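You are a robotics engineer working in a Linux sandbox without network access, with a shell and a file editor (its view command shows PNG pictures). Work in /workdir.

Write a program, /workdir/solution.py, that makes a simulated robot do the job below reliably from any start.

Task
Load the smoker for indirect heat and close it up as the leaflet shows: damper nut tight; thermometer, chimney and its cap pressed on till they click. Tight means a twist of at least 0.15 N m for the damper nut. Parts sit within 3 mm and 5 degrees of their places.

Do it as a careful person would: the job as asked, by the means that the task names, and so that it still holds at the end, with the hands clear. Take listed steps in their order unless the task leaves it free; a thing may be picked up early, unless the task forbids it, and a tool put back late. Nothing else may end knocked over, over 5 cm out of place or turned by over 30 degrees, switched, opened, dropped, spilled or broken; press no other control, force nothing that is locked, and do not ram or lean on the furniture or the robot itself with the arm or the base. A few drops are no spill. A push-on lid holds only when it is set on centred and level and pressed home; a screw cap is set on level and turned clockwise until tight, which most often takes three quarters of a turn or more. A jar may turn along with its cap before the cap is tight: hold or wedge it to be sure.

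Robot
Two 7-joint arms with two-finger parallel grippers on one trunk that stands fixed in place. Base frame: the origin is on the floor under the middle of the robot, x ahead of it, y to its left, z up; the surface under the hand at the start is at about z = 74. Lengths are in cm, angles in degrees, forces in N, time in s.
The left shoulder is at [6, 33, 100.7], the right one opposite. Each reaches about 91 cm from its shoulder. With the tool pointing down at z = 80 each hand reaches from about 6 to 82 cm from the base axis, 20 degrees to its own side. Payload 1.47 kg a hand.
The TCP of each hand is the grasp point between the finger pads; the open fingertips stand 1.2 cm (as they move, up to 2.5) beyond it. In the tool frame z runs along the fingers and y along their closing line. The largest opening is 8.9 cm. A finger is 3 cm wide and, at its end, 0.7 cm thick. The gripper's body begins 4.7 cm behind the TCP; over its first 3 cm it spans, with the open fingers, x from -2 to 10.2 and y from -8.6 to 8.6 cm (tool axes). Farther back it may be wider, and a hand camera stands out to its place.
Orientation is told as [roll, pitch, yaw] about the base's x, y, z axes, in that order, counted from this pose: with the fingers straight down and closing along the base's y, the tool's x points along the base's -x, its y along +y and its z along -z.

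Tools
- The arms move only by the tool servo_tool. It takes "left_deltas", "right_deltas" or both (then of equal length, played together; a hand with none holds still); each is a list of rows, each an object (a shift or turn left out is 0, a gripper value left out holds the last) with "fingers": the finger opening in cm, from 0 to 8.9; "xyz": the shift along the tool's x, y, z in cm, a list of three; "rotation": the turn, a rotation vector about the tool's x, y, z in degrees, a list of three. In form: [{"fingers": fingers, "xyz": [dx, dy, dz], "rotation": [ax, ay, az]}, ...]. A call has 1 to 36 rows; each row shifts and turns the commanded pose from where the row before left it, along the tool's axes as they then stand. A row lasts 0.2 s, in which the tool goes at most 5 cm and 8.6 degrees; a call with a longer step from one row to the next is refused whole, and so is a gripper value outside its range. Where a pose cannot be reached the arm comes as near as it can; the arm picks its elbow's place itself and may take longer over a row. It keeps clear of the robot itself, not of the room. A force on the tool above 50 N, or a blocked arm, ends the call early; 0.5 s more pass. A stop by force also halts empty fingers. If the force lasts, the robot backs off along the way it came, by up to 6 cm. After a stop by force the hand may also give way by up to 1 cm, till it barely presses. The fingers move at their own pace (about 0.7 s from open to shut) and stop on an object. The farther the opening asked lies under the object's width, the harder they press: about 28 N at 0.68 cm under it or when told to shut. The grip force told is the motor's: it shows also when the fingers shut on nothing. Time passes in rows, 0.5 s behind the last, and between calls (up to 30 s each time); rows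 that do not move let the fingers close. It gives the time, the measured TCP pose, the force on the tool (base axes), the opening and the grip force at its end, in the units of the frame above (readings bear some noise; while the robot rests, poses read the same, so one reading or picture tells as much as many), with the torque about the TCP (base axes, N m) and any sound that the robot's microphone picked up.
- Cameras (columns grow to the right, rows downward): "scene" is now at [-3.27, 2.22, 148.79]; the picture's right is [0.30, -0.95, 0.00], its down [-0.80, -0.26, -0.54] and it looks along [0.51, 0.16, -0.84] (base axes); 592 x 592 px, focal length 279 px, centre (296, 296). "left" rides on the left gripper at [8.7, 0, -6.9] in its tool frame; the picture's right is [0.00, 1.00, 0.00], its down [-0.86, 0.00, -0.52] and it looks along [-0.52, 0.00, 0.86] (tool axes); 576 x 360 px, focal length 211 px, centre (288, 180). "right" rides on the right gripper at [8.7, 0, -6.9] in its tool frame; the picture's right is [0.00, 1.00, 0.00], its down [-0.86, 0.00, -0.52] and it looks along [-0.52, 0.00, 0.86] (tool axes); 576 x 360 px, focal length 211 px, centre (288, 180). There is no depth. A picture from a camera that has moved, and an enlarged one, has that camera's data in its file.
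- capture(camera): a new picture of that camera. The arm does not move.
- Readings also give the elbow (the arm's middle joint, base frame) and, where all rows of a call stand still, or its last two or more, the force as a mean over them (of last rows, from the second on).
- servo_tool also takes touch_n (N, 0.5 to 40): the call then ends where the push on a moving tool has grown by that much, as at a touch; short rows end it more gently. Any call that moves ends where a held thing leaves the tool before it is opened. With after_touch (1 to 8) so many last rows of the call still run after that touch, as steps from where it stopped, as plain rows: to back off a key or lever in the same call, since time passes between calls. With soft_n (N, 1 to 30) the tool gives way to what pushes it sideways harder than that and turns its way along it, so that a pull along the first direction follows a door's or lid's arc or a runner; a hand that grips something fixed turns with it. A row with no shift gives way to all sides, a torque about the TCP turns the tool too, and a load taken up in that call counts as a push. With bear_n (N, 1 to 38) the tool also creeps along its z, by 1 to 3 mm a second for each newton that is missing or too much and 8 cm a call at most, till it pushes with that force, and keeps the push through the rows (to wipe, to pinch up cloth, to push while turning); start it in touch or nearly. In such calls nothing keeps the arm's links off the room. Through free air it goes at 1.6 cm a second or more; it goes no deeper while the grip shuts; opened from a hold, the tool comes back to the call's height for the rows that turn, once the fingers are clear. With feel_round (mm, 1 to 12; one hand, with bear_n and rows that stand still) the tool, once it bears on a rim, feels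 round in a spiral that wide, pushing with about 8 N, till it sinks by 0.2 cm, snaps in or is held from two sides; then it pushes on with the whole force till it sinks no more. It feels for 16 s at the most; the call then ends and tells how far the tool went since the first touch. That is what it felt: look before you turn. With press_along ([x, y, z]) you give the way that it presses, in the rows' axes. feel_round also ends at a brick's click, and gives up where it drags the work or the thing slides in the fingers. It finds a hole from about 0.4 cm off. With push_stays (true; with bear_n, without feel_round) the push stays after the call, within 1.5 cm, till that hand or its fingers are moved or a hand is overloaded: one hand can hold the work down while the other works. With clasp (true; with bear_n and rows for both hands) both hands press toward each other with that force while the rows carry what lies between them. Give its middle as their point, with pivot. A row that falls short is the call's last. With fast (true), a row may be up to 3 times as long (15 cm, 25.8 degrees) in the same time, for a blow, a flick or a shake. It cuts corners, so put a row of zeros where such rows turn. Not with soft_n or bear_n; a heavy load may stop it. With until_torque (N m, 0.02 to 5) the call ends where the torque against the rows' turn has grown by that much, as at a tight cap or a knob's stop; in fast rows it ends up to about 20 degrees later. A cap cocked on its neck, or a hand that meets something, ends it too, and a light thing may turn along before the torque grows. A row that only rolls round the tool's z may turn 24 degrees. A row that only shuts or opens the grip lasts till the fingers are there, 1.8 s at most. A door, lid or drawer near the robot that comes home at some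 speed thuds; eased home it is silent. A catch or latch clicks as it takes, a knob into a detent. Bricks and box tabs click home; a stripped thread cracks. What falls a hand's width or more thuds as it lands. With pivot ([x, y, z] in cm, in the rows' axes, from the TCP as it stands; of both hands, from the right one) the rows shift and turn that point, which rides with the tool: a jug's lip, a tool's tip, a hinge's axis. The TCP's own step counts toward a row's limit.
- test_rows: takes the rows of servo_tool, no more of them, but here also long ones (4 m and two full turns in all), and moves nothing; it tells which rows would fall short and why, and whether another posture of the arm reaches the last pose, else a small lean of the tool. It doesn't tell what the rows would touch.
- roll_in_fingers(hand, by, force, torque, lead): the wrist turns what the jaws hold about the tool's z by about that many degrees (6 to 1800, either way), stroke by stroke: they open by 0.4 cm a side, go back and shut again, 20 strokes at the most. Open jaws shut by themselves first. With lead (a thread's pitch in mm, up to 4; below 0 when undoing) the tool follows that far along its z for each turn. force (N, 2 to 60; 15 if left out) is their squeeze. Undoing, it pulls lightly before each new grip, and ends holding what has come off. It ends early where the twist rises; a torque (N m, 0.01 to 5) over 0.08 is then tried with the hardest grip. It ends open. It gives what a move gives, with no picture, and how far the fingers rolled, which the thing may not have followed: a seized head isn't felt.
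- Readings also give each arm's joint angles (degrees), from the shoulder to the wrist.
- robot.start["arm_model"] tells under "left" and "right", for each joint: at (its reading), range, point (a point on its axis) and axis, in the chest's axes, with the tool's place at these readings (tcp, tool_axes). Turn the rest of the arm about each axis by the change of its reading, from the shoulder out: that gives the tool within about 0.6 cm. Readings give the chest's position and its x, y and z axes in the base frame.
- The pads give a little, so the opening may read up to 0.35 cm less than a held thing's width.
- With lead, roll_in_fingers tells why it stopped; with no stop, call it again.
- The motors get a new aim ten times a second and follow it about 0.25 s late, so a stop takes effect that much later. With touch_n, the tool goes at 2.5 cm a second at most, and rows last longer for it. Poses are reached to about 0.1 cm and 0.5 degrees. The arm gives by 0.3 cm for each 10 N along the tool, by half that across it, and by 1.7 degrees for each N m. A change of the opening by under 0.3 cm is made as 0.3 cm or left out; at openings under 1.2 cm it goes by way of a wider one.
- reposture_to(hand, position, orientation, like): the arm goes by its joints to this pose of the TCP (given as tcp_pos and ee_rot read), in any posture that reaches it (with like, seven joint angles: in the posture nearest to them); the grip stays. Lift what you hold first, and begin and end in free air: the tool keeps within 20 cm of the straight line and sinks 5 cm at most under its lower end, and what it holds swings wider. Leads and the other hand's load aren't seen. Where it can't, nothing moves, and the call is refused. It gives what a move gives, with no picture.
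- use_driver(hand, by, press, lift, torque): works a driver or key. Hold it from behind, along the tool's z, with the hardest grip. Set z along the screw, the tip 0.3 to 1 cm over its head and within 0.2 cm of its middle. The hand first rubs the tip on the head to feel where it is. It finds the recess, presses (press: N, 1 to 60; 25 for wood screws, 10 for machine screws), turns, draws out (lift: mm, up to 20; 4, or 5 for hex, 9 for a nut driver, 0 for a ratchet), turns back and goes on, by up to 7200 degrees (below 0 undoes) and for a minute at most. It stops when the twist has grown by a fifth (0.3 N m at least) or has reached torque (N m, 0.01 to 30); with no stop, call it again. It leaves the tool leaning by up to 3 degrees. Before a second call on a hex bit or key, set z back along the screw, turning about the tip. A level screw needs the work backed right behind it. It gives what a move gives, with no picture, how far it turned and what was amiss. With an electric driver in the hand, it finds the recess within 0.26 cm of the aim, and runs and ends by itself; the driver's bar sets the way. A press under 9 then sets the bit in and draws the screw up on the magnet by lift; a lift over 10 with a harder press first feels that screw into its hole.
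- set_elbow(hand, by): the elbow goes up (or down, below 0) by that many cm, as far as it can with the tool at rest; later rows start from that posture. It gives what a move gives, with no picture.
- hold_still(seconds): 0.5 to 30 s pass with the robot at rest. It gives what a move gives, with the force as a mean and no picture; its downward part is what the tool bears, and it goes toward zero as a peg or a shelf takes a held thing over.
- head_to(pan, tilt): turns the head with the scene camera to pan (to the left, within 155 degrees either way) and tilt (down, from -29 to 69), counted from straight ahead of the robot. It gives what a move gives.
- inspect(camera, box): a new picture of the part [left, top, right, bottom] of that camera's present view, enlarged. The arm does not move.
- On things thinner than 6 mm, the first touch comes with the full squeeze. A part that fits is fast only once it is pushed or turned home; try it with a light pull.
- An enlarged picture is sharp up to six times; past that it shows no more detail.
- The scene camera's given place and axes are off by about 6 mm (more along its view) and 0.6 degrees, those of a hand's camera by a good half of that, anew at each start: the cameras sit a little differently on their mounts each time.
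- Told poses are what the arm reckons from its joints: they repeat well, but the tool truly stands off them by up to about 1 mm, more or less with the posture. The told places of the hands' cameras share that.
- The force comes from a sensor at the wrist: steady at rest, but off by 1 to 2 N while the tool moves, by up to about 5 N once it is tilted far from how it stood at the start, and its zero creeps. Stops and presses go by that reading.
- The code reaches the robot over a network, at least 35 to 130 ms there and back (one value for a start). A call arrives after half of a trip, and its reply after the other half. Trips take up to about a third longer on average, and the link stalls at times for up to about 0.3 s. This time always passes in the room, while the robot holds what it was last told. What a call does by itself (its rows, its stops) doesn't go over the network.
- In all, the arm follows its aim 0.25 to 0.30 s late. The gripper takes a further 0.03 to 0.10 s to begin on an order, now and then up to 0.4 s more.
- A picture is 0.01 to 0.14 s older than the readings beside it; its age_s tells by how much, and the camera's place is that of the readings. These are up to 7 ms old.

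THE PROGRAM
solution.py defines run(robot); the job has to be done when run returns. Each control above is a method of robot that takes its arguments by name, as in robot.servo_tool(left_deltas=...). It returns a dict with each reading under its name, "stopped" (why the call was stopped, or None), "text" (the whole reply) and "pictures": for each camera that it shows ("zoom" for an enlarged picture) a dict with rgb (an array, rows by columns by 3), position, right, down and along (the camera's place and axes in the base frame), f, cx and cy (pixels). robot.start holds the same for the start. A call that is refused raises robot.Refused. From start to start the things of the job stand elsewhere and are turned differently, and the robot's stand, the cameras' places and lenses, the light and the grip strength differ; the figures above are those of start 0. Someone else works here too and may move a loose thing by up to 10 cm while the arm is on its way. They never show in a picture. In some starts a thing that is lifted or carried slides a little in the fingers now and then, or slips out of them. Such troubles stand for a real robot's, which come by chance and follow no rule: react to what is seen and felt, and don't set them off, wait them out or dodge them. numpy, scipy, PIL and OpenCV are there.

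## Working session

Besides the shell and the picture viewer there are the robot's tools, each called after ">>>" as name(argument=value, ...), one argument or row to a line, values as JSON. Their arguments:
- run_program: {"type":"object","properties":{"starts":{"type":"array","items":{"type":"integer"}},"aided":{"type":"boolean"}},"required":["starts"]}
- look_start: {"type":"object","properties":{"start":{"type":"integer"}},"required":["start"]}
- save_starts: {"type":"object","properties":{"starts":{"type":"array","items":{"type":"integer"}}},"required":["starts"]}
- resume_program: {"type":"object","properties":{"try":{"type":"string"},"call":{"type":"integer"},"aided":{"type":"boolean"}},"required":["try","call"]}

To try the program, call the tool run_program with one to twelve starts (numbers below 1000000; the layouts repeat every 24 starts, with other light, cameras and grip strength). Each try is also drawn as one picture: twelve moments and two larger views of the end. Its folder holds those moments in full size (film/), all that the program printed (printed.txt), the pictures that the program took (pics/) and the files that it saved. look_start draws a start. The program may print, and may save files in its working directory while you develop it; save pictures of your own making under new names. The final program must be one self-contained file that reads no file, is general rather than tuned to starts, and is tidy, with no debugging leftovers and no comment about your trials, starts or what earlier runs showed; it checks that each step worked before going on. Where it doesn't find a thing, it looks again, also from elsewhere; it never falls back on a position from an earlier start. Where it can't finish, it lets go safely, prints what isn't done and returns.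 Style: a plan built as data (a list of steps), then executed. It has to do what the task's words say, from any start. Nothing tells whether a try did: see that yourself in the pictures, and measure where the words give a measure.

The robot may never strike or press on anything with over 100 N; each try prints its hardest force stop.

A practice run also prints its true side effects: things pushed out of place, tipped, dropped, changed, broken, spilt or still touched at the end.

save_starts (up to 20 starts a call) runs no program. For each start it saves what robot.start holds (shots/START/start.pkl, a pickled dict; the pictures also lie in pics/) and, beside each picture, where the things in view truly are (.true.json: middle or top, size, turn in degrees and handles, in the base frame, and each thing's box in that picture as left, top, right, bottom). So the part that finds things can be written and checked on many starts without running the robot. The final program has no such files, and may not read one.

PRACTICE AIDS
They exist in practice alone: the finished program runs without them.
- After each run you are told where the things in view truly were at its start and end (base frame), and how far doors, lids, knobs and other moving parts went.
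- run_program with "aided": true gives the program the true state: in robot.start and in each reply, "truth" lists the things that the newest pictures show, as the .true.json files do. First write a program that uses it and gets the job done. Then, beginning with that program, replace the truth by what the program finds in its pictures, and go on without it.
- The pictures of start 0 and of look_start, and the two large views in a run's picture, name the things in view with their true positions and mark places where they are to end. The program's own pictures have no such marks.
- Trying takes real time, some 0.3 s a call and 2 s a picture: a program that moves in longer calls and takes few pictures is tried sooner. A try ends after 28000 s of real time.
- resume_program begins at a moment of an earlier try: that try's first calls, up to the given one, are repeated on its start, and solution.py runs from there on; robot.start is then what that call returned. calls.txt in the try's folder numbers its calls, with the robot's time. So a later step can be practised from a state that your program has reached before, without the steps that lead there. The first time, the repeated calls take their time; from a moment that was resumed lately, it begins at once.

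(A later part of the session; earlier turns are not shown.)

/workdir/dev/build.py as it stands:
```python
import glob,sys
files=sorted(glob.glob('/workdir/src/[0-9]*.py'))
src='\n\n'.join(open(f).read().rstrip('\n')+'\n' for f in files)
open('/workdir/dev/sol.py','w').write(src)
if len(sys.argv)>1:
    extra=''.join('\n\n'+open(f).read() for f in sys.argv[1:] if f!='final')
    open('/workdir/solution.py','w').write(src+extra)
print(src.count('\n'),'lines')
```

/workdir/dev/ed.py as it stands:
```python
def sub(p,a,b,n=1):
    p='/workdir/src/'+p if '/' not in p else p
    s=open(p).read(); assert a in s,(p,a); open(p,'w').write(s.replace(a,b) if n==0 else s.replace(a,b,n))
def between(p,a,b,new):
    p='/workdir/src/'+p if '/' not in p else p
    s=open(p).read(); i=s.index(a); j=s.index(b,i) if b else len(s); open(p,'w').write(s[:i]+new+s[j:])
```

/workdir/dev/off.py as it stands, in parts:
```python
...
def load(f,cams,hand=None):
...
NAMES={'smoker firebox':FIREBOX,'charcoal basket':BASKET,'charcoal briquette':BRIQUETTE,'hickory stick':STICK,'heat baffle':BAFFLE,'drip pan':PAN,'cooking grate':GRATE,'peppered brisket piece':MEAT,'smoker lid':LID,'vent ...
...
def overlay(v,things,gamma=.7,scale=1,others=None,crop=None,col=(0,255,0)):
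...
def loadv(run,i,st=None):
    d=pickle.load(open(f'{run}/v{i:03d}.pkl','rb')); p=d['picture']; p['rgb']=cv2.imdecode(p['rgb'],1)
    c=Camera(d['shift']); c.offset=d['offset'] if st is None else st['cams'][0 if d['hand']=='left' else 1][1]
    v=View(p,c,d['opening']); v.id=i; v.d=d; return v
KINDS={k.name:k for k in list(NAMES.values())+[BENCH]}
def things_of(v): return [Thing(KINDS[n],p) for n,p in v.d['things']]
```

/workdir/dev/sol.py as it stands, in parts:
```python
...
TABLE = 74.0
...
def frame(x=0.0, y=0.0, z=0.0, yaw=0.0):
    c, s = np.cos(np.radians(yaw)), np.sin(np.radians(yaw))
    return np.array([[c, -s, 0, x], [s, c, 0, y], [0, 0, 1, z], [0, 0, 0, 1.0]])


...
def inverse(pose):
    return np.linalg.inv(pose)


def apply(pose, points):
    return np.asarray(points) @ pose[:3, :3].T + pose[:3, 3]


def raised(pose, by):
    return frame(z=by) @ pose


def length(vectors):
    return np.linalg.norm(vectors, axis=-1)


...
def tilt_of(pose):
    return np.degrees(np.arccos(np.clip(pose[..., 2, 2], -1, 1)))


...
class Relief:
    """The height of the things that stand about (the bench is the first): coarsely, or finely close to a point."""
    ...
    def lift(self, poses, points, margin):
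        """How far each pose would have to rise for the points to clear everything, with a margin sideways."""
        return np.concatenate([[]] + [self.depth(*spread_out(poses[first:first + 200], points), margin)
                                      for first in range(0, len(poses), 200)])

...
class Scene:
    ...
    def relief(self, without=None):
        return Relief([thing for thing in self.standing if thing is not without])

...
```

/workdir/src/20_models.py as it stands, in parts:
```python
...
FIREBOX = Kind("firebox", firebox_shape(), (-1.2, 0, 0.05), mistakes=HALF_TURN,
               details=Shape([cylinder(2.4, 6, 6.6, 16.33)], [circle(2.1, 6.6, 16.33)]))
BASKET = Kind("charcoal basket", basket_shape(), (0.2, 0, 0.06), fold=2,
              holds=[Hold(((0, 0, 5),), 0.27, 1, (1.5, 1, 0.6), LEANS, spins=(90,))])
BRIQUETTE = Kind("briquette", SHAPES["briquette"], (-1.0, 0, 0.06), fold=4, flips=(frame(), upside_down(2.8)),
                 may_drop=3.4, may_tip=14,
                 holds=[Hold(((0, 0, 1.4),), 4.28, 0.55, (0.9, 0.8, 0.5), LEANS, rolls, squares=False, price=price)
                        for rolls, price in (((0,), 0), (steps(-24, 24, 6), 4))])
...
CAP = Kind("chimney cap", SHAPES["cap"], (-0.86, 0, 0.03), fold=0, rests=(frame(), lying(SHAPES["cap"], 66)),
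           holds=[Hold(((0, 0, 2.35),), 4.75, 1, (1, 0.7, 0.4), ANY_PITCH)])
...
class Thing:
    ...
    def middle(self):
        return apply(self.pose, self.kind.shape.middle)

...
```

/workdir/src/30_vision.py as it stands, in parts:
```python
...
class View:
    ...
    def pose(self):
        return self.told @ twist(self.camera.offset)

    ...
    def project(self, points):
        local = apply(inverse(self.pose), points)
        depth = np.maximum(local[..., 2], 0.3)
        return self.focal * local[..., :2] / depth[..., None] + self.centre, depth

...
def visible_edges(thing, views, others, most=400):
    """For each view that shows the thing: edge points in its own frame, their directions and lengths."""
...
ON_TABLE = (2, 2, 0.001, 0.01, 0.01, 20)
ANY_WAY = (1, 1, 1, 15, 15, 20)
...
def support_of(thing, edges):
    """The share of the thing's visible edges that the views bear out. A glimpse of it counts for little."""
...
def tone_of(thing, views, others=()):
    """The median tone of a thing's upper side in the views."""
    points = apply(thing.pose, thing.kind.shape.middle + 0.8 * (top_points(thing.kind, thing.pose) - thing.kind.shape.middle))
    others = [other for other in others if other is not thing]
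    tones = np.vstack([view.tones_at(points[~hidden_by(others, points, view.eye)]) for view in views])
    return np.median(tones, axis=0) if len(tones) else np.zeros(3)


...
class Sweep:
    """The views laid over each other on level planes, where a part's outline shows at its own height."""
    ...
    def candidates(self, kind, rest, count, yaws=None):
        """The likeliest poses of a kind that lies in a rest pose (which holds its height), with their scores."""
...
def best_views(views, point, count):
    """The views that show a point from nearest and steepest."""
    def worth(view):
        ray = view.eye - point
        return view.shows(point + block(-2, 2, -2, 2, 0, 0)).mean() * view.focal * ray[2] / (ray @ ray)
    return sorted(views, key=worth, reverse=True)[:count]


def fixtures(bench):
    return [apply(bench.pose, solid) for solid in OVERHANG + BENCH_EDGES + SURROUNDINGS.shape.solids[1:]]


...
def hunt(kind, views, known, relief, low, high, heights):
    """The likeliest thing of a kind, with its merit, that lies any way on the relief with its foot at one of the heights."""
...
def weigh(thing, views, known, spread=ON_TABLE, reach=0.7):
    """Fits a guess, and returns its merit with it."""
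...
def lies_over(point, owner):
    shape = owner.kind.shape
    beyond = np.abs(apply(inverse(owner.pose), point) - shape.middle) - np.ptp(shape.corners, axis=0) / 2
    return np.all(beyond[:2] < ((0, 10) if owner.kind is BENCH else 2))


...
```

```bash
cd /workdir; cat src/10_geometry.py; cat dev/off.py; cat dev/fake.py
```

```text
# ---------------------------------------------------------------------------------------- geometry

def frame(x=0.0, y=0.0, z=0.0, yaw=0.0):
    c, s = np.cos(np.radians(yaw)), np.sin(np.radians(yaw))
    return np.array([[c, -s, 0, x], [s, c, 0, y], [0, 0, 1, z], [0, 0, 0, 1.0]])


def turn(x=0.0, y=0.0, z=0.0):
    """The pose turned by a rotation vector."""
    pose = np.eye(4)
    pose[:3, :3] = cv2.Rodrigues(np.radians([x, y, z]))[0]
    return pose


def twist(motion):
    """The pose of a shift and a rotation vector; the inverse of motion_of."""
    return frame(*motion[:3]) @ turn(*motion[3:])


def motion_of(pose):
    return np.r_[pose[:3, 3], Rotation.from_matrix(pose[:3, :3]).as_rotvec(degrees=True)]


def inverse(pose):
    return np.linalg.inv(pose)


def apply(pose, points):
    return np.asarray(points) @ pose[:3, :3].T + pose[:3, 3]


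def raised(pose, by):
    return frame(z=by) @ pose


def length(vectors):
    return np.linalg.norm(vectors, axis=-1)


def unit(vectors):
    return vectors / (length(vectors)[..., None] + 1e-12)


def angle_between(a, b):
    return np.degrees(np.arccos(np.clip(np.sum(unit(a) * unit(b), axis=-1), -1, 1)))


def yaw_of(pose):
    return np.degrees(np.arctan2(pose[..., 1, 0] - pose[..., 0, 1], pose[..., 0, 0] + pose[..., 1, 1]))


def tilt_of(pose):
    return np.degrees(np.arccos(np.clip(pose[..., 2, 2], -1, 1)))


def gap(a, b):
    """The distance and the angle between two poses."""
    motion = motion_of(inverse(a) @ b)
    return length(motion[:3]), length(motion[3:])


def between(a, b, share):
    motion = motion_of(inverse(a) @ b)
    return a @ twist(share * motion)


def slide(pose, goal, point):
    """The motion in the level plane that comes nearest to taking a body, about a point of it, from a pose to a goal."""
    return frame(*apply(goal, point)[:2], 0, yaw_of(goal @ inverse(pose))) @ frame(*-apply(pose, point)[:2])


def spread_out(poses, points):
    """The points as they stand at each of the poses, as arrays of x, y and z."""
    return np.moveaxis(poses[:, :3, :3].astype(np.float32) @ points.T.astype(np.float32)
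                       + poses[:, :3, 3:].astype(np.float32), 1, 0)


def block(x0, x1, y0, y1, z0, z1):
    return np.array(list(product((x0, x1), (y0, y1), (z0, z1))), float)


def circle(radius, z, x=0.0, y=0.0, sides=32):
    a = np.arange(sides) * 2 * np.pi / sides
    return np.c_[x + radius * np.cos(a), y + radius * np.sin(a), np.full(sides, z)]


def cylinder(radius, z0, z1, x=0.0, y=0.0, sides=32):
    return np.vstack([circle(radius, z, x, y, sides) for z in (z0, z1)])


def oblong(half_x, half_y, z, radius=0.0):
    """A level rectangle with rounded corners, as a closed line."""
    arc = np.linspace(0, 90, 7) if radius else np.array([45.0])
    a = np.radians(np.concatenate([arc + 90 * k for k in range(4)]))
    sx, sy = np.repeat([1, -1, -1, 1], len(arc)), np.repeat([1, 1, -1, -1], len(arc))
    return np.c_[sx * (half_x - radius) + radius * np.cos(a),
                 sy * (half_y - radius) + radius * np.sin(a), np.full(len(a), z)]


def rod(start, end, radius):
    axis = unit(np.subtract(end, start, dtype=float))
    across = unit(np.cross(axis, (0, 0, 1) if abs(axis[2]) < 0.9 else (1, 0, 0)))
    ring = circle(radius, 0, sides=12) @ np.array([across, np.cross(axis, across), axis])
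    return np.vstack([ring + start, ring + end])


def walls(section):
    """Four mitred walls round a rectangle, from the (half x, half y, z) corners of their section."""
    return [np.array([[x * (s if end else t), y * (t if end else s), z] for x, y, z in section for t in BOTH])
            for s in BOTH for end in (True, False)]


def lump(half_x, half_y, half_z, round_up, round_about):
    """A superellipsoid that stands on z = 0."""
    def power(t, e):
        return np.sign(t) * np.abs(t) ** e
    u, v = np.meshgrid(np.radians(np.arange(0, 360, 15)), np.radians(np.arange(-80, 81, 20)))
    girth = power(np.cos(v), round_up)
    return np.stack([half_x * girth * power(np.cos(u), round_about), half_y * girth * power(np.sin(u), round_about),
                     half_z * (1 + power(np.sin(v), round_up))], axis=-1).reshape(-1, 3)


def skin(solid, spacing):
    """Points all over the surface of a convex solid."""
    points = []
    for a, b, c in solid[ConvexHull(solid).simplices]:
        n = int(max(length(b - a), length(c - a), length(c - b)) / spacing * 1.5) + 1
        i, j = np.triu_indices(n + 1)
        points.append(a + np.outer(i / n, b - a) + np.outer((j - i) / n, c - a))
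    points = np.vstack([solid] + points)
    return points[np.unique(np.round(points / spacing), axis=0, return_index=True)[1]]


class Shape:
    """Convex solids, with closed lines (marks) on their level faces where holes and dials show."""

    CREASE = np.cos(np.radians(38))

    def __init__(self, solids, marks=(), spacing=0.3):
        self.solids = solids
        self.corners = np.vstack(solids)
        self.middle = (self.corners.min(0) + self.corners.max(0)) / 2
        self.radius = length(self.corners - self.middle).max()
        self.balls = np.array([[*s.mean(0), length(s - s.mean(0)).max()] for s in solids])
        self.planes, edges = [], []
        for solid in solids:
            hull = ConvexHull(solid)
            faces = hull.equations
            self.planes.append(faces[np.unique(faces.round(4), axis=0, return_index=True)[1]])
            for i, corner in product(range(len(faces)), range(3)):
                j = hull.neighbors[i, corner]
                if j > i and faces[i, :3] @ faces[j, :3] < 0.99995:
                    edges.append((*solid[np.delete(hull.simplices[i], corner)], faces[i, :3], faces[j, :3]))
        for mark in marks:
            facing = (0, 0, 1.0 if mark[0, 2] > 0 else -1.0)
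            edges += [(a, b, facing, facing) for a, b in zip(mark, np.roll(mark, 1, axis=0))]
        a, b, face_a, face_b = np.array(edges).transpose(1, 0, 2)
        counts = np.maximum(np.round(length(b - a) / spacing), 1).astype(int)
        edge = np.repeat(np.arange(len(a)), counts)
        share = np.concatenate([(np.arange(n) + 0.5) / n for n in counts])[:, None]
        self.points = a[edge] * (1 - share) + b[edge] * share
        self.along, self.span = unit(b - a)[edge], (length(b - a) / counts)[edge]
        self.face_a, self.face_b = face_a[edge], face_b[edge]
        bend = np.sum(self.face_a * self.face_b, axis=1)
        self.sharp = (bend < self.CREASE) | (bend == 1)

    def hides(self, points, eye):
        """Which of the points this shape hides from the eye."""
        hidden = np.zeros(len(points), bool)
        rays, to_balls = eye - points, self.balls[None, :, :3] - points[:, None]
        share = np.clip(np.einsum("psk,pk->ps", to_balls, rays) / np.sum(rays ** 2, axis=1)[:, None], 0, 1)
        near = length(to_balls - share[..., None] * rays[:, None]) < self.balls[:, 3]
        for planes, close in zip(self.planes, near.T):
            index = np.flatnonzero(close & ~hidden)
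            if len(index):
                a = points[index] @ planes[:, :3].T + planes[:, 3] + 0.02
                b = planes[:, :3] @ eye + planes[:, 3] + 0.02
                crossing = a / (a - b + 1e-12)
                enter = np.where(a > 0, np.where(b >= 0, 9, crossing), 0).max(1)
                leave = np.where((a <= 0) & (b > 0), crossing, 1).min(1)
                hidden[index] = enter < leave
        return hidden

    def outline(self, eye):
        """The edge points that show from the eye, their directions and the length each stands for."""
        rays = eye - self.points
        front_a, front_b = np.sum(rays * self.face_a, axis=1) > 0, np.sum(rays * self.face_b, axis=1) > 0
        index = np.flatnonzero((front_a != front_b) | (self.sharp & front_a & front_b))
        index = index[~self.hides(self.points[index], eye)]
        grazing = unit(np.cross(self.face_a[index] + self.face_b[index], rays[index]))
        along = np.where(self.sharp[index, None], self.along[index], grazing)
        seen_length = np.abs(np.sum(self.along[index] * np.cross(unit(np.cross(rays[index], along)),
                                                                  unit(rays[index])), axis=1))
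        return self.points[index], along, self.span[index] * seen_length

    @cached_property
    def hull(self):
        return self.corners[ConvexHull(self.corners).vertices]

    @cached_property
    def hull_planes(self):
        return ConvexHull(self.hull).equations

    @cached_property
    def surface(self):
        return np.vstack([skin(solid, max(0.4, self.radius / 12)) for solid in self.solids])
"""offline helpers"""
import sys,pickle,json,time,glob
sys.path.insert(0,'/workdir/dev')
from sol import *
from geo import sheet
import smalltruth
np.set_printoptions(precision=2,suppress=True,linewidth=160)
def tool_of(t,e):
    T=frame(*t); T[:3,:3]=Rotation.from_euler('xyz',e,degrees=True).as_matrix()@np.diag([-1.,1,-1]); return T
ST={}
def load(f,cams,hand=None):
    d=pickle.load(open(f,'rb'))
    for h,(t,e,w) in d['tcp'].items():
        if np.linalg.norm(np.array(t)-d['position'])<12:
            import os
            st=os.path.dirname(f)+'/start.pkl'
            if not os.path.exists(st): st='/workdir/shots/0/start.pkl'
            if st not in ST: ST[st]=pickle.load(open(st,'rb'))
            S=ST[st]; cams[h].shift=S['pictures'][h]['position']-(tool_of(S[h+'_tcp_pos'],S[h+'_ee_rot'])@CAMERA_MOUNT)[:3,3]
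            v=View(d,cams[h],w); v.hand=h; v.opening=w; v.rgb=d['rgb']; v.name=f; return v
NAMES={'smoker firebox':FIREBOX,'charcoal basket':BASKET,'charcoal briquette':BRIQUETTE,'hickory stick':STICK,'heat baffle':BAFFLE,'drip pan':PAN,'cooking grate':GRATE,'peppered brisket piece':MEAT,'smoker lid':LID,'vent damper':DAMPER,'grease cup':CUP,'damper nut':NUT,'lid thermometer':THERMOMETER,'chimney pipe':PIPE,'chimney cap':CAP,'fittings board':BOARD}
def truth(s):
    out=[]
    for t in json.load(open(f'/workdir/runs/007_start{s}/truth.json')):
        k=NAMES.get(t['name'])
        if k and k not in(CUP,NUT,THERMOMETER,PIPE,CAP): out.append((k,np.array(t['centre']),t['yaw']))
    for k,t in zip((CUP,NUT,THERMOMETER,PIPE,CAP),smalltruth.S[s]): out.append((k,np.array(t[:3]),t[3]))
    return out
def overlay(v,things,gamma=.7,scale=1,others=None,crop=None,col=(0,255,0)):
    rgb=np.clip((v.image/16)**2,0,255)
    im=cv2.resize((255*(rgb/255.)**gamma).astype(np.uint8),None,fx=scale,fy=scale,interpolation=cv2.INTER_CUBIC); allp=[]
    for t in things:
        e=visible_edges(t,[v],things if others is None else others,2000).get(v)
        if e is None: continue
        uv=(v.project(apply(t.pose,e[0]))[0]+.5)*scale-.5; allp.append(uv)
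        for u in uv: cv2.circle(im,tuple(np.round(u*16).astype(int)),8,col,-1,cv2.LINE_AA,4)
    c,_=cv2.findContours(cv2.resize(v.blind,None,fx=scale,fy=scale,interpolation=cv2.INTER_NEAREST),cv2.RETR_LIST,cv2.CHAIN_APPROX_SIMPLE); cv2.drawContours(im,c,-1,(0,160,255),1)
    if crop and allp:
        uv=np.vstack(allp); a=np.maximum(uv.min(0)-crop,0).astype(int); b=(uv.max(0)+crop).astype(int); im=im[a[1]:b[1],a[0]:b[0]]
    return im
def loadv(run,i,st=None):
    d=pickle.load(open(f'{run}/v{i:03d}.pkl','rb')); p=d['picture']; p['rgb']=cv2.imdecode(p['rgb'],1)
    c=Camera(d['shift']); c.offset=d['offset'] if st is None else st['cams'][0 if d['hand']=='left' else 1][1]
    v=View(p,c,d['opening']); v.id=i; v.d=d; return v
KINDS={k.name:k for k in list(NAMES.values())+[BENCH]}
def things_of(v): return [Thing(KINDS[n],p) for n,p in v.d['things']]
"""offline planner harness: kinematic fake robot, no vision"""
import sys,pickle,time,json
sys.path.insert(0,'/workdir/dev')
import sol
from sol import *
from off import NAMES,truth,tool_of
import smalltruth
np.set_printoptions(precision=2,suppress=True,linewidth=160)
S0=pickle.load(open('/workdir/runs/016_start24/start0.pkl','rb'))
K={k.name:k for k in list(NAMES.values())+[BENCH]}
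class Fake:
    class Refused(Exception): pass
    def __init__(s): s.start=dict(S0); s.P={h:PARKED[h].copy() for h in HANDS}; s.w={h:8.9 for h in HANDS}; s.start.update(s.read()); s.rows=0
    def read(s):
        r={'stopped':None,'text':''}
        for h,P in s.P.items():
            r[h+'_tcp_pos']=P[:3,3].tolist(); r[h+'_ee_rot']=Rotation.from_matrix((P@DOWN)[:3,:3]).as_euler('xyz',degrees=True).tolist(); r[h+'_grip_width']=s.w[h]; r[h+'_gripper_force']=10; r[h+'_elbow']=[0,0,125]; r[h+'_joint angles']=[0]*7
        return r
    def servo_tool(s,**k):
        for h in HANDS:
            for row in k.get(h+'_deltas',[]):
                s.rows+=1
                s.P[h]=s.P[h]@twist(np.r_[row.get('xyz',[0,0,0]),row.get('rotation',[0,0,0])]); s.w[h]=row.get('fingers',s.w[h])
        return s.read()
    def test_rows(s,**k): return {}
    def reposture_to(s,**k): return s.read()
def restore(path):
    st=pickle.load(open(path,'rb')); job=Job(Fake(),PLAN); I=job.scene.inventory
    for t,x in zip(I,st['things']): t.pose,t.support,t.base,t.found=x[1],x[2],None if x[3] is None else I[x[3]],x[4]
    return job
def world(s):
    kn,_=pickle.load(open(f'/workdir/dev/known/known{s}.pkl','rb'))
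    T=[Thing(K[n],p) for n,p in kn if K[n] is not PIPE]; x,y,z,yaw=smalltruth.S[s][3]
    T.append(Thing(PIPE,frame(x,y,74,yaw+90)@PIPE.rests[1]))
    if not any(t.kind is CAP for t in T):
        x,y,z,yaw=smalltruth.S[s][4]; T.append(Thing(CAP,frame(x,y,74,yaw)@CAP.rests[1]))
    for t in T: straighten(t)
    job=Job(Fake(),PLAN); job.scene.inventory=T; job.scene.bench=T[0]
    return job
PUTS=[s for s in PLAN if hasattr(s,'place')]
```

```bash
cd /workdir; python dev/build.py >/dev/null; cat > dev/h1.py <<'EOF'
from off import *
def case(run,ids,kind,near,true=None,top=None):
    V=[loadv('/workdir/runs/'+run,i) for i in ids]; T=things_of(V[-1]); near=np.array(near)
    tr=[np.round(x['centre'],1).tolist()+[x['tilt']] for x in V[-1].d['truth'] or [] if NAMES.get(x['name']) is kind]
    tr=sorted(tr,key=lambda c:length(np.array(c[:2])-near))[:2]
    r=13+kind.shape.radius+8; rel=Relief(T); t0=time.time()
    m,t=hunt(kind,V,T,rel,near-r,near+r,np.arange(TABLE,top or TABLE+13,1))
    print(run,ids,f'{time.time()-t0:.0f}s merit {m:.2f}',t and (t.middle,round(tilt_of(t.pose)),round(t.support,2)),'true',tr,flush=True)
    return V,T,t
if __name__=='__main__':
    ims=[]
    for a in [('018_start24',[63,64,65],BRIQUETTE,(45,24)),('018_start29',[37,38,39],BRIQUETTE,(50,23)),('018_start29',[86,87,88],BRIQUETTE,(50,23)),('017_start29',[48,49,50],BRIQUETTE,(48,29)),('017_start29',[76,77,78],BRIQUETTE,(27,28))]:
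        V,T,t=case(*a)
        ims+=[overlay(v,[t] if t else [],others=T,scale=1) for v in V]
    rows=[np.hstack([cv2.resize(i,(576,360)) for i in ims[k:k+3]]) for k in range(0,len(ims),3)]
    cv2.imwrite('/tmp/m.png',np.vstack(rows)[...,::-1])
EOF
cd dev; python h1.py
```

```text
018_start24 [63, 64, 65] 9s merit 0.49 (array([37.47, 18.08, 78.74]), 54, np.float64(0.56)) true [[50.5, 22.8, 78.7, 0], [45.7, 17.5, 78.7, 0]]
018_start29 [37, 38, 39] 8s merit 0.48 (array([38.53, 29.43, 77.61]), 53, np.float64(0.53)) true [[50.5, 22.8, 78.7, 0], [37.2, 29.3, 75.4, 0]]
018_start29 [86, 87, 88] 8s merit 0.53 (array([36.84, 28.13, 77.58]), 27, np.float64(0.58)) true [[50.7, 22.7, 78.7, 0], [50.5, 23.6, 81.5, 0]]
017_start29 [48, 49, 50] 9s merit 0.57 (array([48.68, 29.33, 75.25]), 3, np.float64(0.75)) true [[48.7, 29.2, 75.4, 0], [50.6, 23.0, 78.7, 0]]
017_start29 [76, 77, 78] 9s merit 0.65 (array([26.68, 27.92, 75.43]), 7, np.float64(0.77)) true [[26.7, 27.9, 75.4, 180], [48.7, 29.2, 75.4, 0]]
```

View /tmp/m.png

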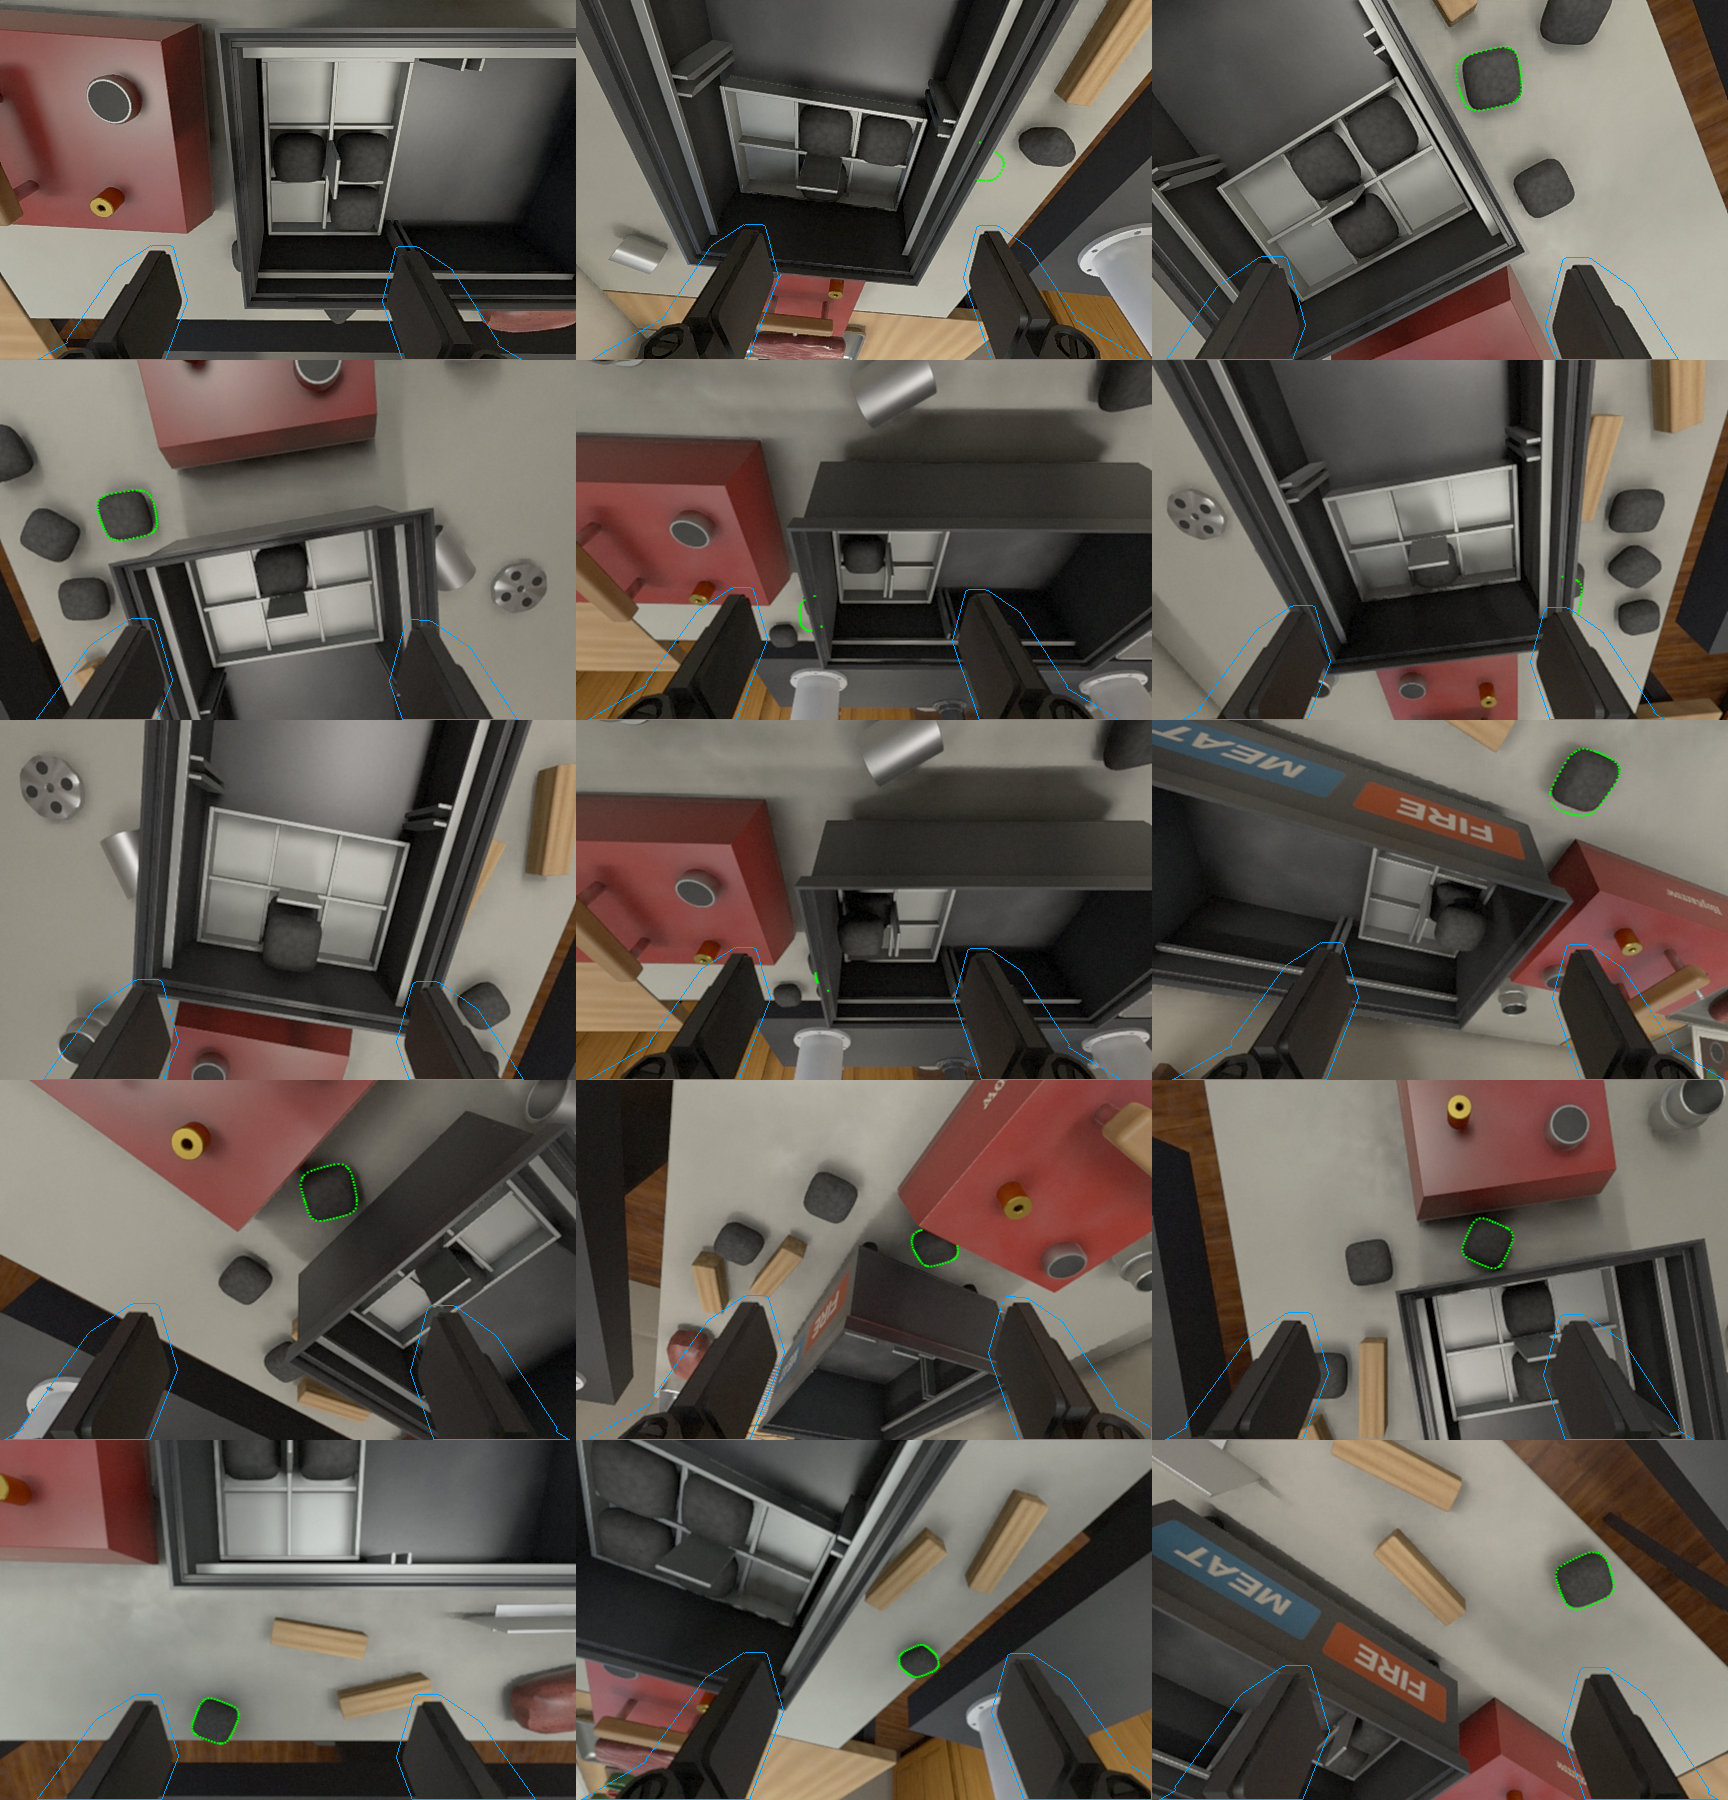

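```bash
cd /workdir/dev; cat > h2.py <<'EOF'
from off import *
for run,ids,true in [('018_start24',[63,64,65],(45.6,23.7,75.4)),('018_start29',[37,38,39],(50.5,22.8,78.7)),('018_start29',[86,87,88],(50.5,23.6,81.5))]:
    V=[loadv('/workdir/runs/'+run,i) for i in ids]; T=things_of(V[-1])
    print([t.middle.round(1).tolist() for t in T if t.kind in(BRIQUETTE,BASKET,FIREBOX)])
    print([(x['centre'],x['yaw'],x['tilt']) for x in V[-1].d['truth'] if 'briq' in x['name'] or 'basket' in x['name']])
    best=[]
    for yaw in range(0,90,15):
        m,t=weigh(Thing(BRIQUETTE,frame(*true,yaw)@frame(z=-1.4)),V,T,ANY_WAY,1)
        best.append((m,t))
    m,t=max(best,key=lambda b:b[0]); print(run,m,t.middle,tilt_of(t.pose),t.support,[round(support_of(t,visible_edges(t,[v],T)),2) for v in V],tone_of(t,V,T))
    rel=Relief(T); print(' lift',rel.lift(t.pose[None],BRIQUETTE.shape.surface,0.5))
EOF
python h2.py
```

```text
[[50.5, 10.6, 81.4], [50.6, 20.1, 79.9], [50.7, 22.9, 78.7], [36.8, 28.0, 75.4], [36.6, 18.3, 75.4], [50.6, 17.5, 78.7], [45.7, 17.6, 78.7]]
[([50.5, 20.2, 79.9], -90.0, 0), ([50.5, 22.8, 78.7], -90.0, 0), ([29.6, 17.2, 75.9], 147.0, 131), ([45.7, 17.5, 78.7], -1.0, 0), ([50.6, 17.5, 78.7], -90.0, 0), ([37.0, 28.1, 75.4], -90.0, 0), ([36.7, 18.2, 75.4], -108.0, 0)]
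018_start24 0.0 [45.6 23.7 75.4] 0.0 0.0 [np.float64(0.0), np.float64(0.0), np.float64(0.0)] [0. 0. 0.]
 lift [11.1]
[[50.5, 10.7, 81.4], [50.8, 20.3, 79.9], [37.2, 29.3, 75.4], [28.0, 36.3, 75.4], [65.5, 2.8, 75.4], [30.8, 22.2, 75.4], [29.8, 28.8, 75.4]]
[([50.5, 20.2, 79.9], -90.0, 0), ([28.0, 36.3, 75.4], -81.0, 0), ([29.8, 28.8, 75.4], 138.0, 0), ([30.8, 22.2, 75.4], -98.0, 0), ([50.5, 22.8, 78.7], -90.0, 0), ([37.2, 29.3, 75.4], -90.0, 0), ([65.5, 2.8, 75.4], 13.0, 0)]
018_start29 0.4586858272789905 [50.56 22.85 78.56] 6.292800111791495 0.5614200625848605 [np.float64(0.54), np.float64(0.66), np.float64(0.53)] [-1.45  0.01  0.03]
 lift [5.52]
[[50.5, 10.7, 81.4], [50.6, 20.3, 79.9], [37.2, 29.3, 75.4], [40.1, 24.3, 78.3], [28.0, 36.3, 75.4], [65.5, 2.8, 75.4], [29.8, 28.8, 75.4]]
[([50.5, 20.2, 79.9], -90.0, 0), ([28.0, 36.3, 75.4], -81.0, 0), ([29.8, 28.8, 75.4], 138.0, 0), ([50.5, 23.6, 81.5], -89.0, 0), ([50.7, 22.7, 78.7], -91.0, 0), ([37.2, 29.3, 75.4], -90.0, 0), ([65.5, 2.8, 75.4], 13.0, 0)]
018_start29 0.50333538354754 [50.46 23.56 81.41] 1.6547119093622715 0.5653484320660406 [np.float64(0.74), np.float64(0.4), np.float64(0.52)] [-1.12  0.01  0.04]
 lift [-1.11]
```

```bash
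cd /workdir/dev; cat > x4.py <<'EOF'
from ed import *
between('30_vision.py','def hunt(','def weigh(','''def hunt(kind, views, known, relief, low, high, heights):
    """The likeliest thing of a kind, with its merit, that lies any way on the relief with its foot at one of the heights."""
    loose = [apply(t.pose, t.kind.shape.hull) for t in known if t.kind.shape.radius < 7 and not t.base]
    sweep, guesses = Sweep(views, low, high, loose + fixtures(known[0]), 0.3 if kind.shape.radius < 7 else 0.6), []
    for rest, height in product(kind.falls, heights):
        scores, poses = map(np.array, zip(*sweep.candidates(kind, raised(rest, height), 40)))
        body, spots = apply(rest, kind.shape.surface), poses @ inverse(rest)
        resting = (relief.lift(spots, body * (0.7, 0.7, 1), 0) < 0.6) & (relief.lift(spots, body, 0.5) > -0.9)
        guesses += [(score, Thing(kind, pose)) for score, pose in zip(scores[resting], poses[resting])]

    def judge(guess, reach):
        near = best_views(views, guess.middle, 5)
        merit, thing = weigh(guess, near, known, ANY_WAY, reach)
        witnesses = sum(support_of(thing, visible_edges(thing, [view], known)) > 0.25 for view in near)
        buried = relief.lift(frame(*thing.middle)[None], np.zeros((1, 3)), 0)[0] > 0.3
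        return merit * (1 if witnesses > 1 else 0.6) * (not buried), thing

    options = []
    for _, guess in sorted(guesses, key=lambda guess: -guess[0]):
        rivals = sum(length(guess.middle - other.middle) < 2 for _, other in options)
        if len(options) < 30 and rivals < 6 and lies_over(guess.middle, known[0]):
            options.append(judge(guess, 1))
    options = sorted(options, key=lambda option: -option[0])[:4]
    options = [judge(Thing(kind, thing.pose @ mistake), 0.7) for _, thing in options for mistake in kind.mistakes]
    return max(options, key=lambda option: option[0], default=(0, None))


''')
EOF
python x4.py; python build.py >/dev/null; sed -i 's/(45,24)/(35,20)/' h1.py; python h1.py
cat > h3.py <<'EOF'
from off import *
for run,ids in [('023_start35',range(1,17)),('025_start35',range(1,17))]:
    st=pickle.load(open(f'/workdir/runs/{run}/state1.pkl','rb'))
    V=[loadv('/workdir/runs/'+run,i,st) for i in ids]; T=[Thing(KINDS[x[0]],x[1]) for x in st['things'] if x[4] and x[0]!='chimney cap']
    print([x[0] for x in st['things'] if not x[4]])
    x,y=T[0].pose[:2,3]; t0=time.time()
    m,t=hunt(CAP,V,T,Relief(T),(x-36,y-60),(x+34,y+60),[TABLE,TABLE+.7])
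    print(run,f'{time.time()-t0:.0f}s merit {m:.2f}',t and (t.middle,round(tilt_of(t.pose)),round(t.support,2)),flush=True)
EOF
python h3.py
```

```text
018_start24 [63, 64, 65] 10s merit 0.77 (array([29.61, 17.15, 75.93]), 49, np.float64(0.87)) true [[36.7, 18.2, 75.4, 0], [29.6, 17.2, 75.9, 131]]
018_start29 [37, 38, 39] 10s merit 0.47 (array([50.54, 22.86, 78.54]), 6, np.float64(0.58)) true [[50.5, 22.8, 78.7, 0], [37.2, 29.3, 75.4, 0]]
018_start29 [86, 87, 88] 10s merit 0.44 (array([50.55, 23.45, 82.05]), 27, np.float64(0.5)) true [[50.7, 22.7, 78.7, 0], [50.5, 23.6, 81.5, 0]]
017_start29 [48, 49, 50] 10s merit 0.57 (array([48.68, 29.33, 75.25]), 3, np.float64(0.75)) true [[48.7, 29.2, 75.4, 0], [50.6, 23.0, 78.7, 0]]
017_start29 [76, 77, 78] 9s merit 0.65 (array([26.68, 27.92, 75.43]), 7, np.float64(0.77)) true [[26.7, 27.9, 75.4, 180], [48.7, 29.2, 75.4, 0]]
[]
023_start35 7s merit 0.34 (array([ 43.87, -41.32,  77.77]), 113, np.float64(0.42))Traceback (most recent call last):
  File "/workdir/dev/h3.py", line 3, in <module>
    st=pickle.load(open(f'/workdir/runs/{run}/state1.pkl','rb'))
                   ~~~~^^^^^^^^^^^^^^^^^^^^^^^^^^^^^^^^^^^^^^^^
FileNotFoundError: [Errno 2] No such file or directory: '/workdir/runs/025_start35/state1.pkl'
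```

```bash
cd /workdir/dev; cat > h3.py <<'EOF'
from off import *
run='023_start35'
st=pickle.load(open(f'/workdir/runs/{run}/state1.pkl','rb'))
V=[loadv('/workdir/runs/'+run,i,st) for i in range(1,17)]; T=[Thing(KINDS[x[0]],x[1]) for x in st['things'] if x[4] and x[0]!='chimney cap']
print([(t.kind.name,t.middle.round(1)) for t in T]); print([x[1][:3,3] for x in st['things'] if x[0]=='chimney cap'])
p=np.array([70.45,-39.35,76.15]); near=best_views(V,p,5); print([v.id for v in near])
t=Thing(CAP,frame(*p[:2],74,-176)@CAP.rests[1]); m,t=weigh(t,near,T,ANY_WAY,1); print(m,t.middle,t.support,tone_of(t,near,T),tilt_of(t.pose))
ims=[cv2.resize(overlay(v,[t],others=T,scale=2,crop=80),(400,400)) for v in near]
cv2.imwrite('/tmp/m.png',np.hstack(ims)[...,::-1])
x,y=T[0].pose[:2,3]
sw=Sweep(V,(x-36,y-60),(x+34,y+60),fixtures(T[0]))
for s,ps in sw.candidates(CAP,raised(CAP.rests[1],TABLE),20): print(round(s,3),apply(ps,CAP.shape.middle).round(1),end='; ')
for v,free in sw.views:
    if v in near: u=v.project(p)[0].round().astype(int); print(v.id,free[u[1],u[0]])
EOF
python h3.py
```

```text
[('bench', array([56.3,  2.2, 96. ])), ('firebox', array([50.5,  0.7, 81.4])), ('fittings board', array([ 65.4, -32.3,  75.5])), ('charcoal basket', array([33.6, 41. , 77. ])), ('briquette', array([37.1, 11.5, 75.4])), ('briquette', array([36.2, 17.9, 75.4])), ('briquette', array([31.8, 27.5, 75.4])), ('briquette', array([28.6, 21. , 75.4])), ('briquette', array([30.3, 10.1, 75.4])), ('briquette', array([67.2, 29.3, 75.4])), ('hickory stick', array([33.1,  0.2, 75.2])), ('hickory stick', array([66. ,  6.5, 75.2])), ('drip pan', array([ 32.6, -35.1,  76.1])), ('heat baffle', array([ 36.9, -14. ,  77.2])), ('grease cup', array([74.4, 16.7, 76.2])), ('cooking grate', array([ 50.7, -31.9,  75.9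])), ('brisket', array([ 29.6, -18. ,  76. ])), ('lid', array([52. , 35.1, 79.1])), ('vent damper', array([67.9, -6.3, 74.4])), ('damper nut', array([74.9,  2.7, 74.8])), ('thermometer', array([ 75.7, -32.4,  75.5])), ('chimney pipe', array([86. , 31.8, 75.9]))]
[array([ 71.33, -39.27,  74.  ])]
[12, 11, 9, 5, 10]
0.2706449618642276 [ 70.9  -39.54  75.5 ] 0.3077637680158994 [-1.07 -0.    0.02] 80.15647970358592
0.51 [ 70.7 -38.9  76.1]; 0.504 [28.4 20.5 76.1]; 0.498 [42.5 -1.7 76.1]; 0.496 [43.1  9.4 76.1]; 0.492 [42.5  1.  76.1]; 0.486 [61.7 -1.7 76.1]; 0.485 [51.8 19.3 76.1]; 0.467 [53.3 17.2 76.1]; 0.465 [30.2 10.  76.1]; 0.462 [31.7 27.1 76.1]; 0.454 [35.6 17.8 76.1]; 0.447 [ 38.6 -34.7  76.1]; 0.446 [62.3  7.  76.1]; 0.444 [41.  11.2 76.1]; 0.436 [40.7 -2.9 76.1]; 0.436 [64.4 -2.  76.1]; 0.426 [40.7 -8.  76.1]; 0.426 [ 54.5 -37.7  76.1]; 0.421 [ 45.2 -11.9  76.1]; 0.418 [36.5 11.5 76.1]; 5 1
9 1
10 1
11 1
12 1
```

View /tmp/m.png

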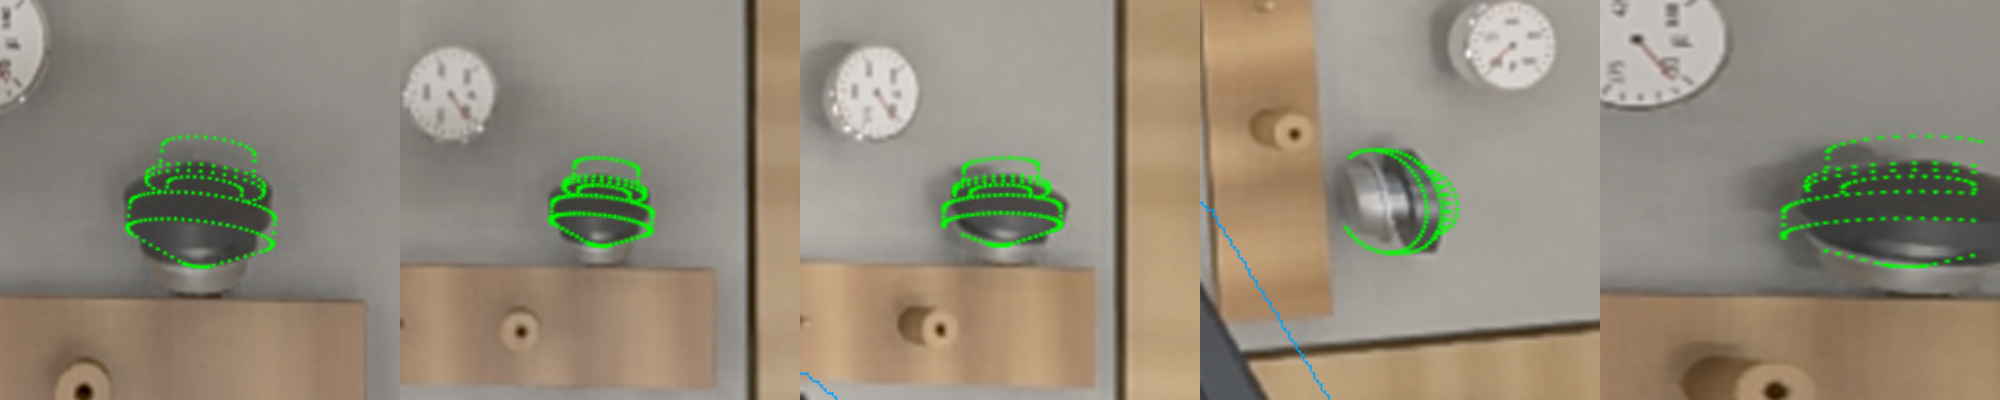

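```bash
cd /workdir/dev; cat > h3.py <<'EOF'
from off import *
run='023_start35'
st=pickle.load(open(f'/workdir/runs/{run}/state1.pkl','rb'))
V=[loadv('/workdir/runs/'+run,i,st) for i in range(1,17)]; T=[Thing(KINDS[x[0]],x[1]) for x in st['things'] if x[4] and x[0]!='chimney cap']
p=np.array([70.7,-38.9,76.15]); near=best_views(V,p,5); print([v.id for v in near])
for yaw in (0,15,-15):
  for sp,r in((ON_TABLE,.7),(ANY_WAY,1)):
    t=Thing(CAP,frame(*p[:2],74,yaw)@CAP.rests[1]); m,t=weigh(t,near,T,sp,r); print(m,t.middle,t.support,tone_of(t,near,T),tilt_of(t.pose),[round(support_of(t,visible_edges(t,[v],T)),2) for v in near])
ims=[cv2.resize(overlay(v,[t],others=T,scale=2,crop=80),(400,400)) for v in near]
cv2.imwrite('/tmp/m.png',np.hstack(ims)[...,::-1])
x,y=T[0].pose[:2,3]
sw=Sweep(V,(x-36,y-60),(x+34,y+60),fixtures(T[0]))
for s,ps in sw.candidates(CAP,raised(CAP.rests[1],TABLE),2): print(round(s,3),apply(ps,CAP.shape.middle).round(1),ps[:3,2])
EOF
python h3.py
```

```text
[12, 11, 9, 5, 10]
0.4976405809566771 [ 70.42 -39.33  76.15] 0.5156467381452481 [-1.12  0.    0.01] 66.00025968724891 [np.float64(0.57), np.float64(0.51), np.float64(0.52), np.float64(0.46), np.float64(0.51)]
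0.4486669670883116 [ 70.4  -39.31  76.14] 0.5184635743374536 [-1.14 -0.    0.01] 67.1161851524705 [np.float64(0.57), np.float64(0.53), np.float64(0.52), np.float64(0.47), np.float64(0.52)]
0.49837540246451695 [ 70.42 -39.33  76.15] 0.5163493736962361 [-1.12  0.    0.01] 65.99993572327467 [np.float64(0.57), np.float64(0.51), np.float64(0.51), np.float64(0.46), np.float64(0.52)]
0.4514535409681778 [ 70.4  -39.34  76.1 ] 0.5212950554231327 [-1.13 -0.    0.01] 68.101488867352 [np.float64(0.56), np.float64(0.52), np.float64(0.53), np.float64(0.47), np.float64(0.52)]
0.49919198505157286 [ 70.42 -39.32  76.15] 0.5174341331227164 [-1.12 -0.    0.01] 65.99811268913884 [np.float64(0.57), np.float64(0.51), np.float64(0.52), np.float64(0.46), np.float64(0.52)]
0.4581058545612705 [ 70.4  -39.31  76.13] 0.5288556256549605 [-1.13  0.    0.01] 67.27410335222218 [np.float64(0.58), np.float64(0.53), np.float64(0.53), np.float64(0.47), np.float64(0.51)]
0.51 [ 70.7 -38.9  76.1] [-0.91  0.11  0.41]
0.504 [28.4 20.5 76.1] [0.91 0.   0.41]
```

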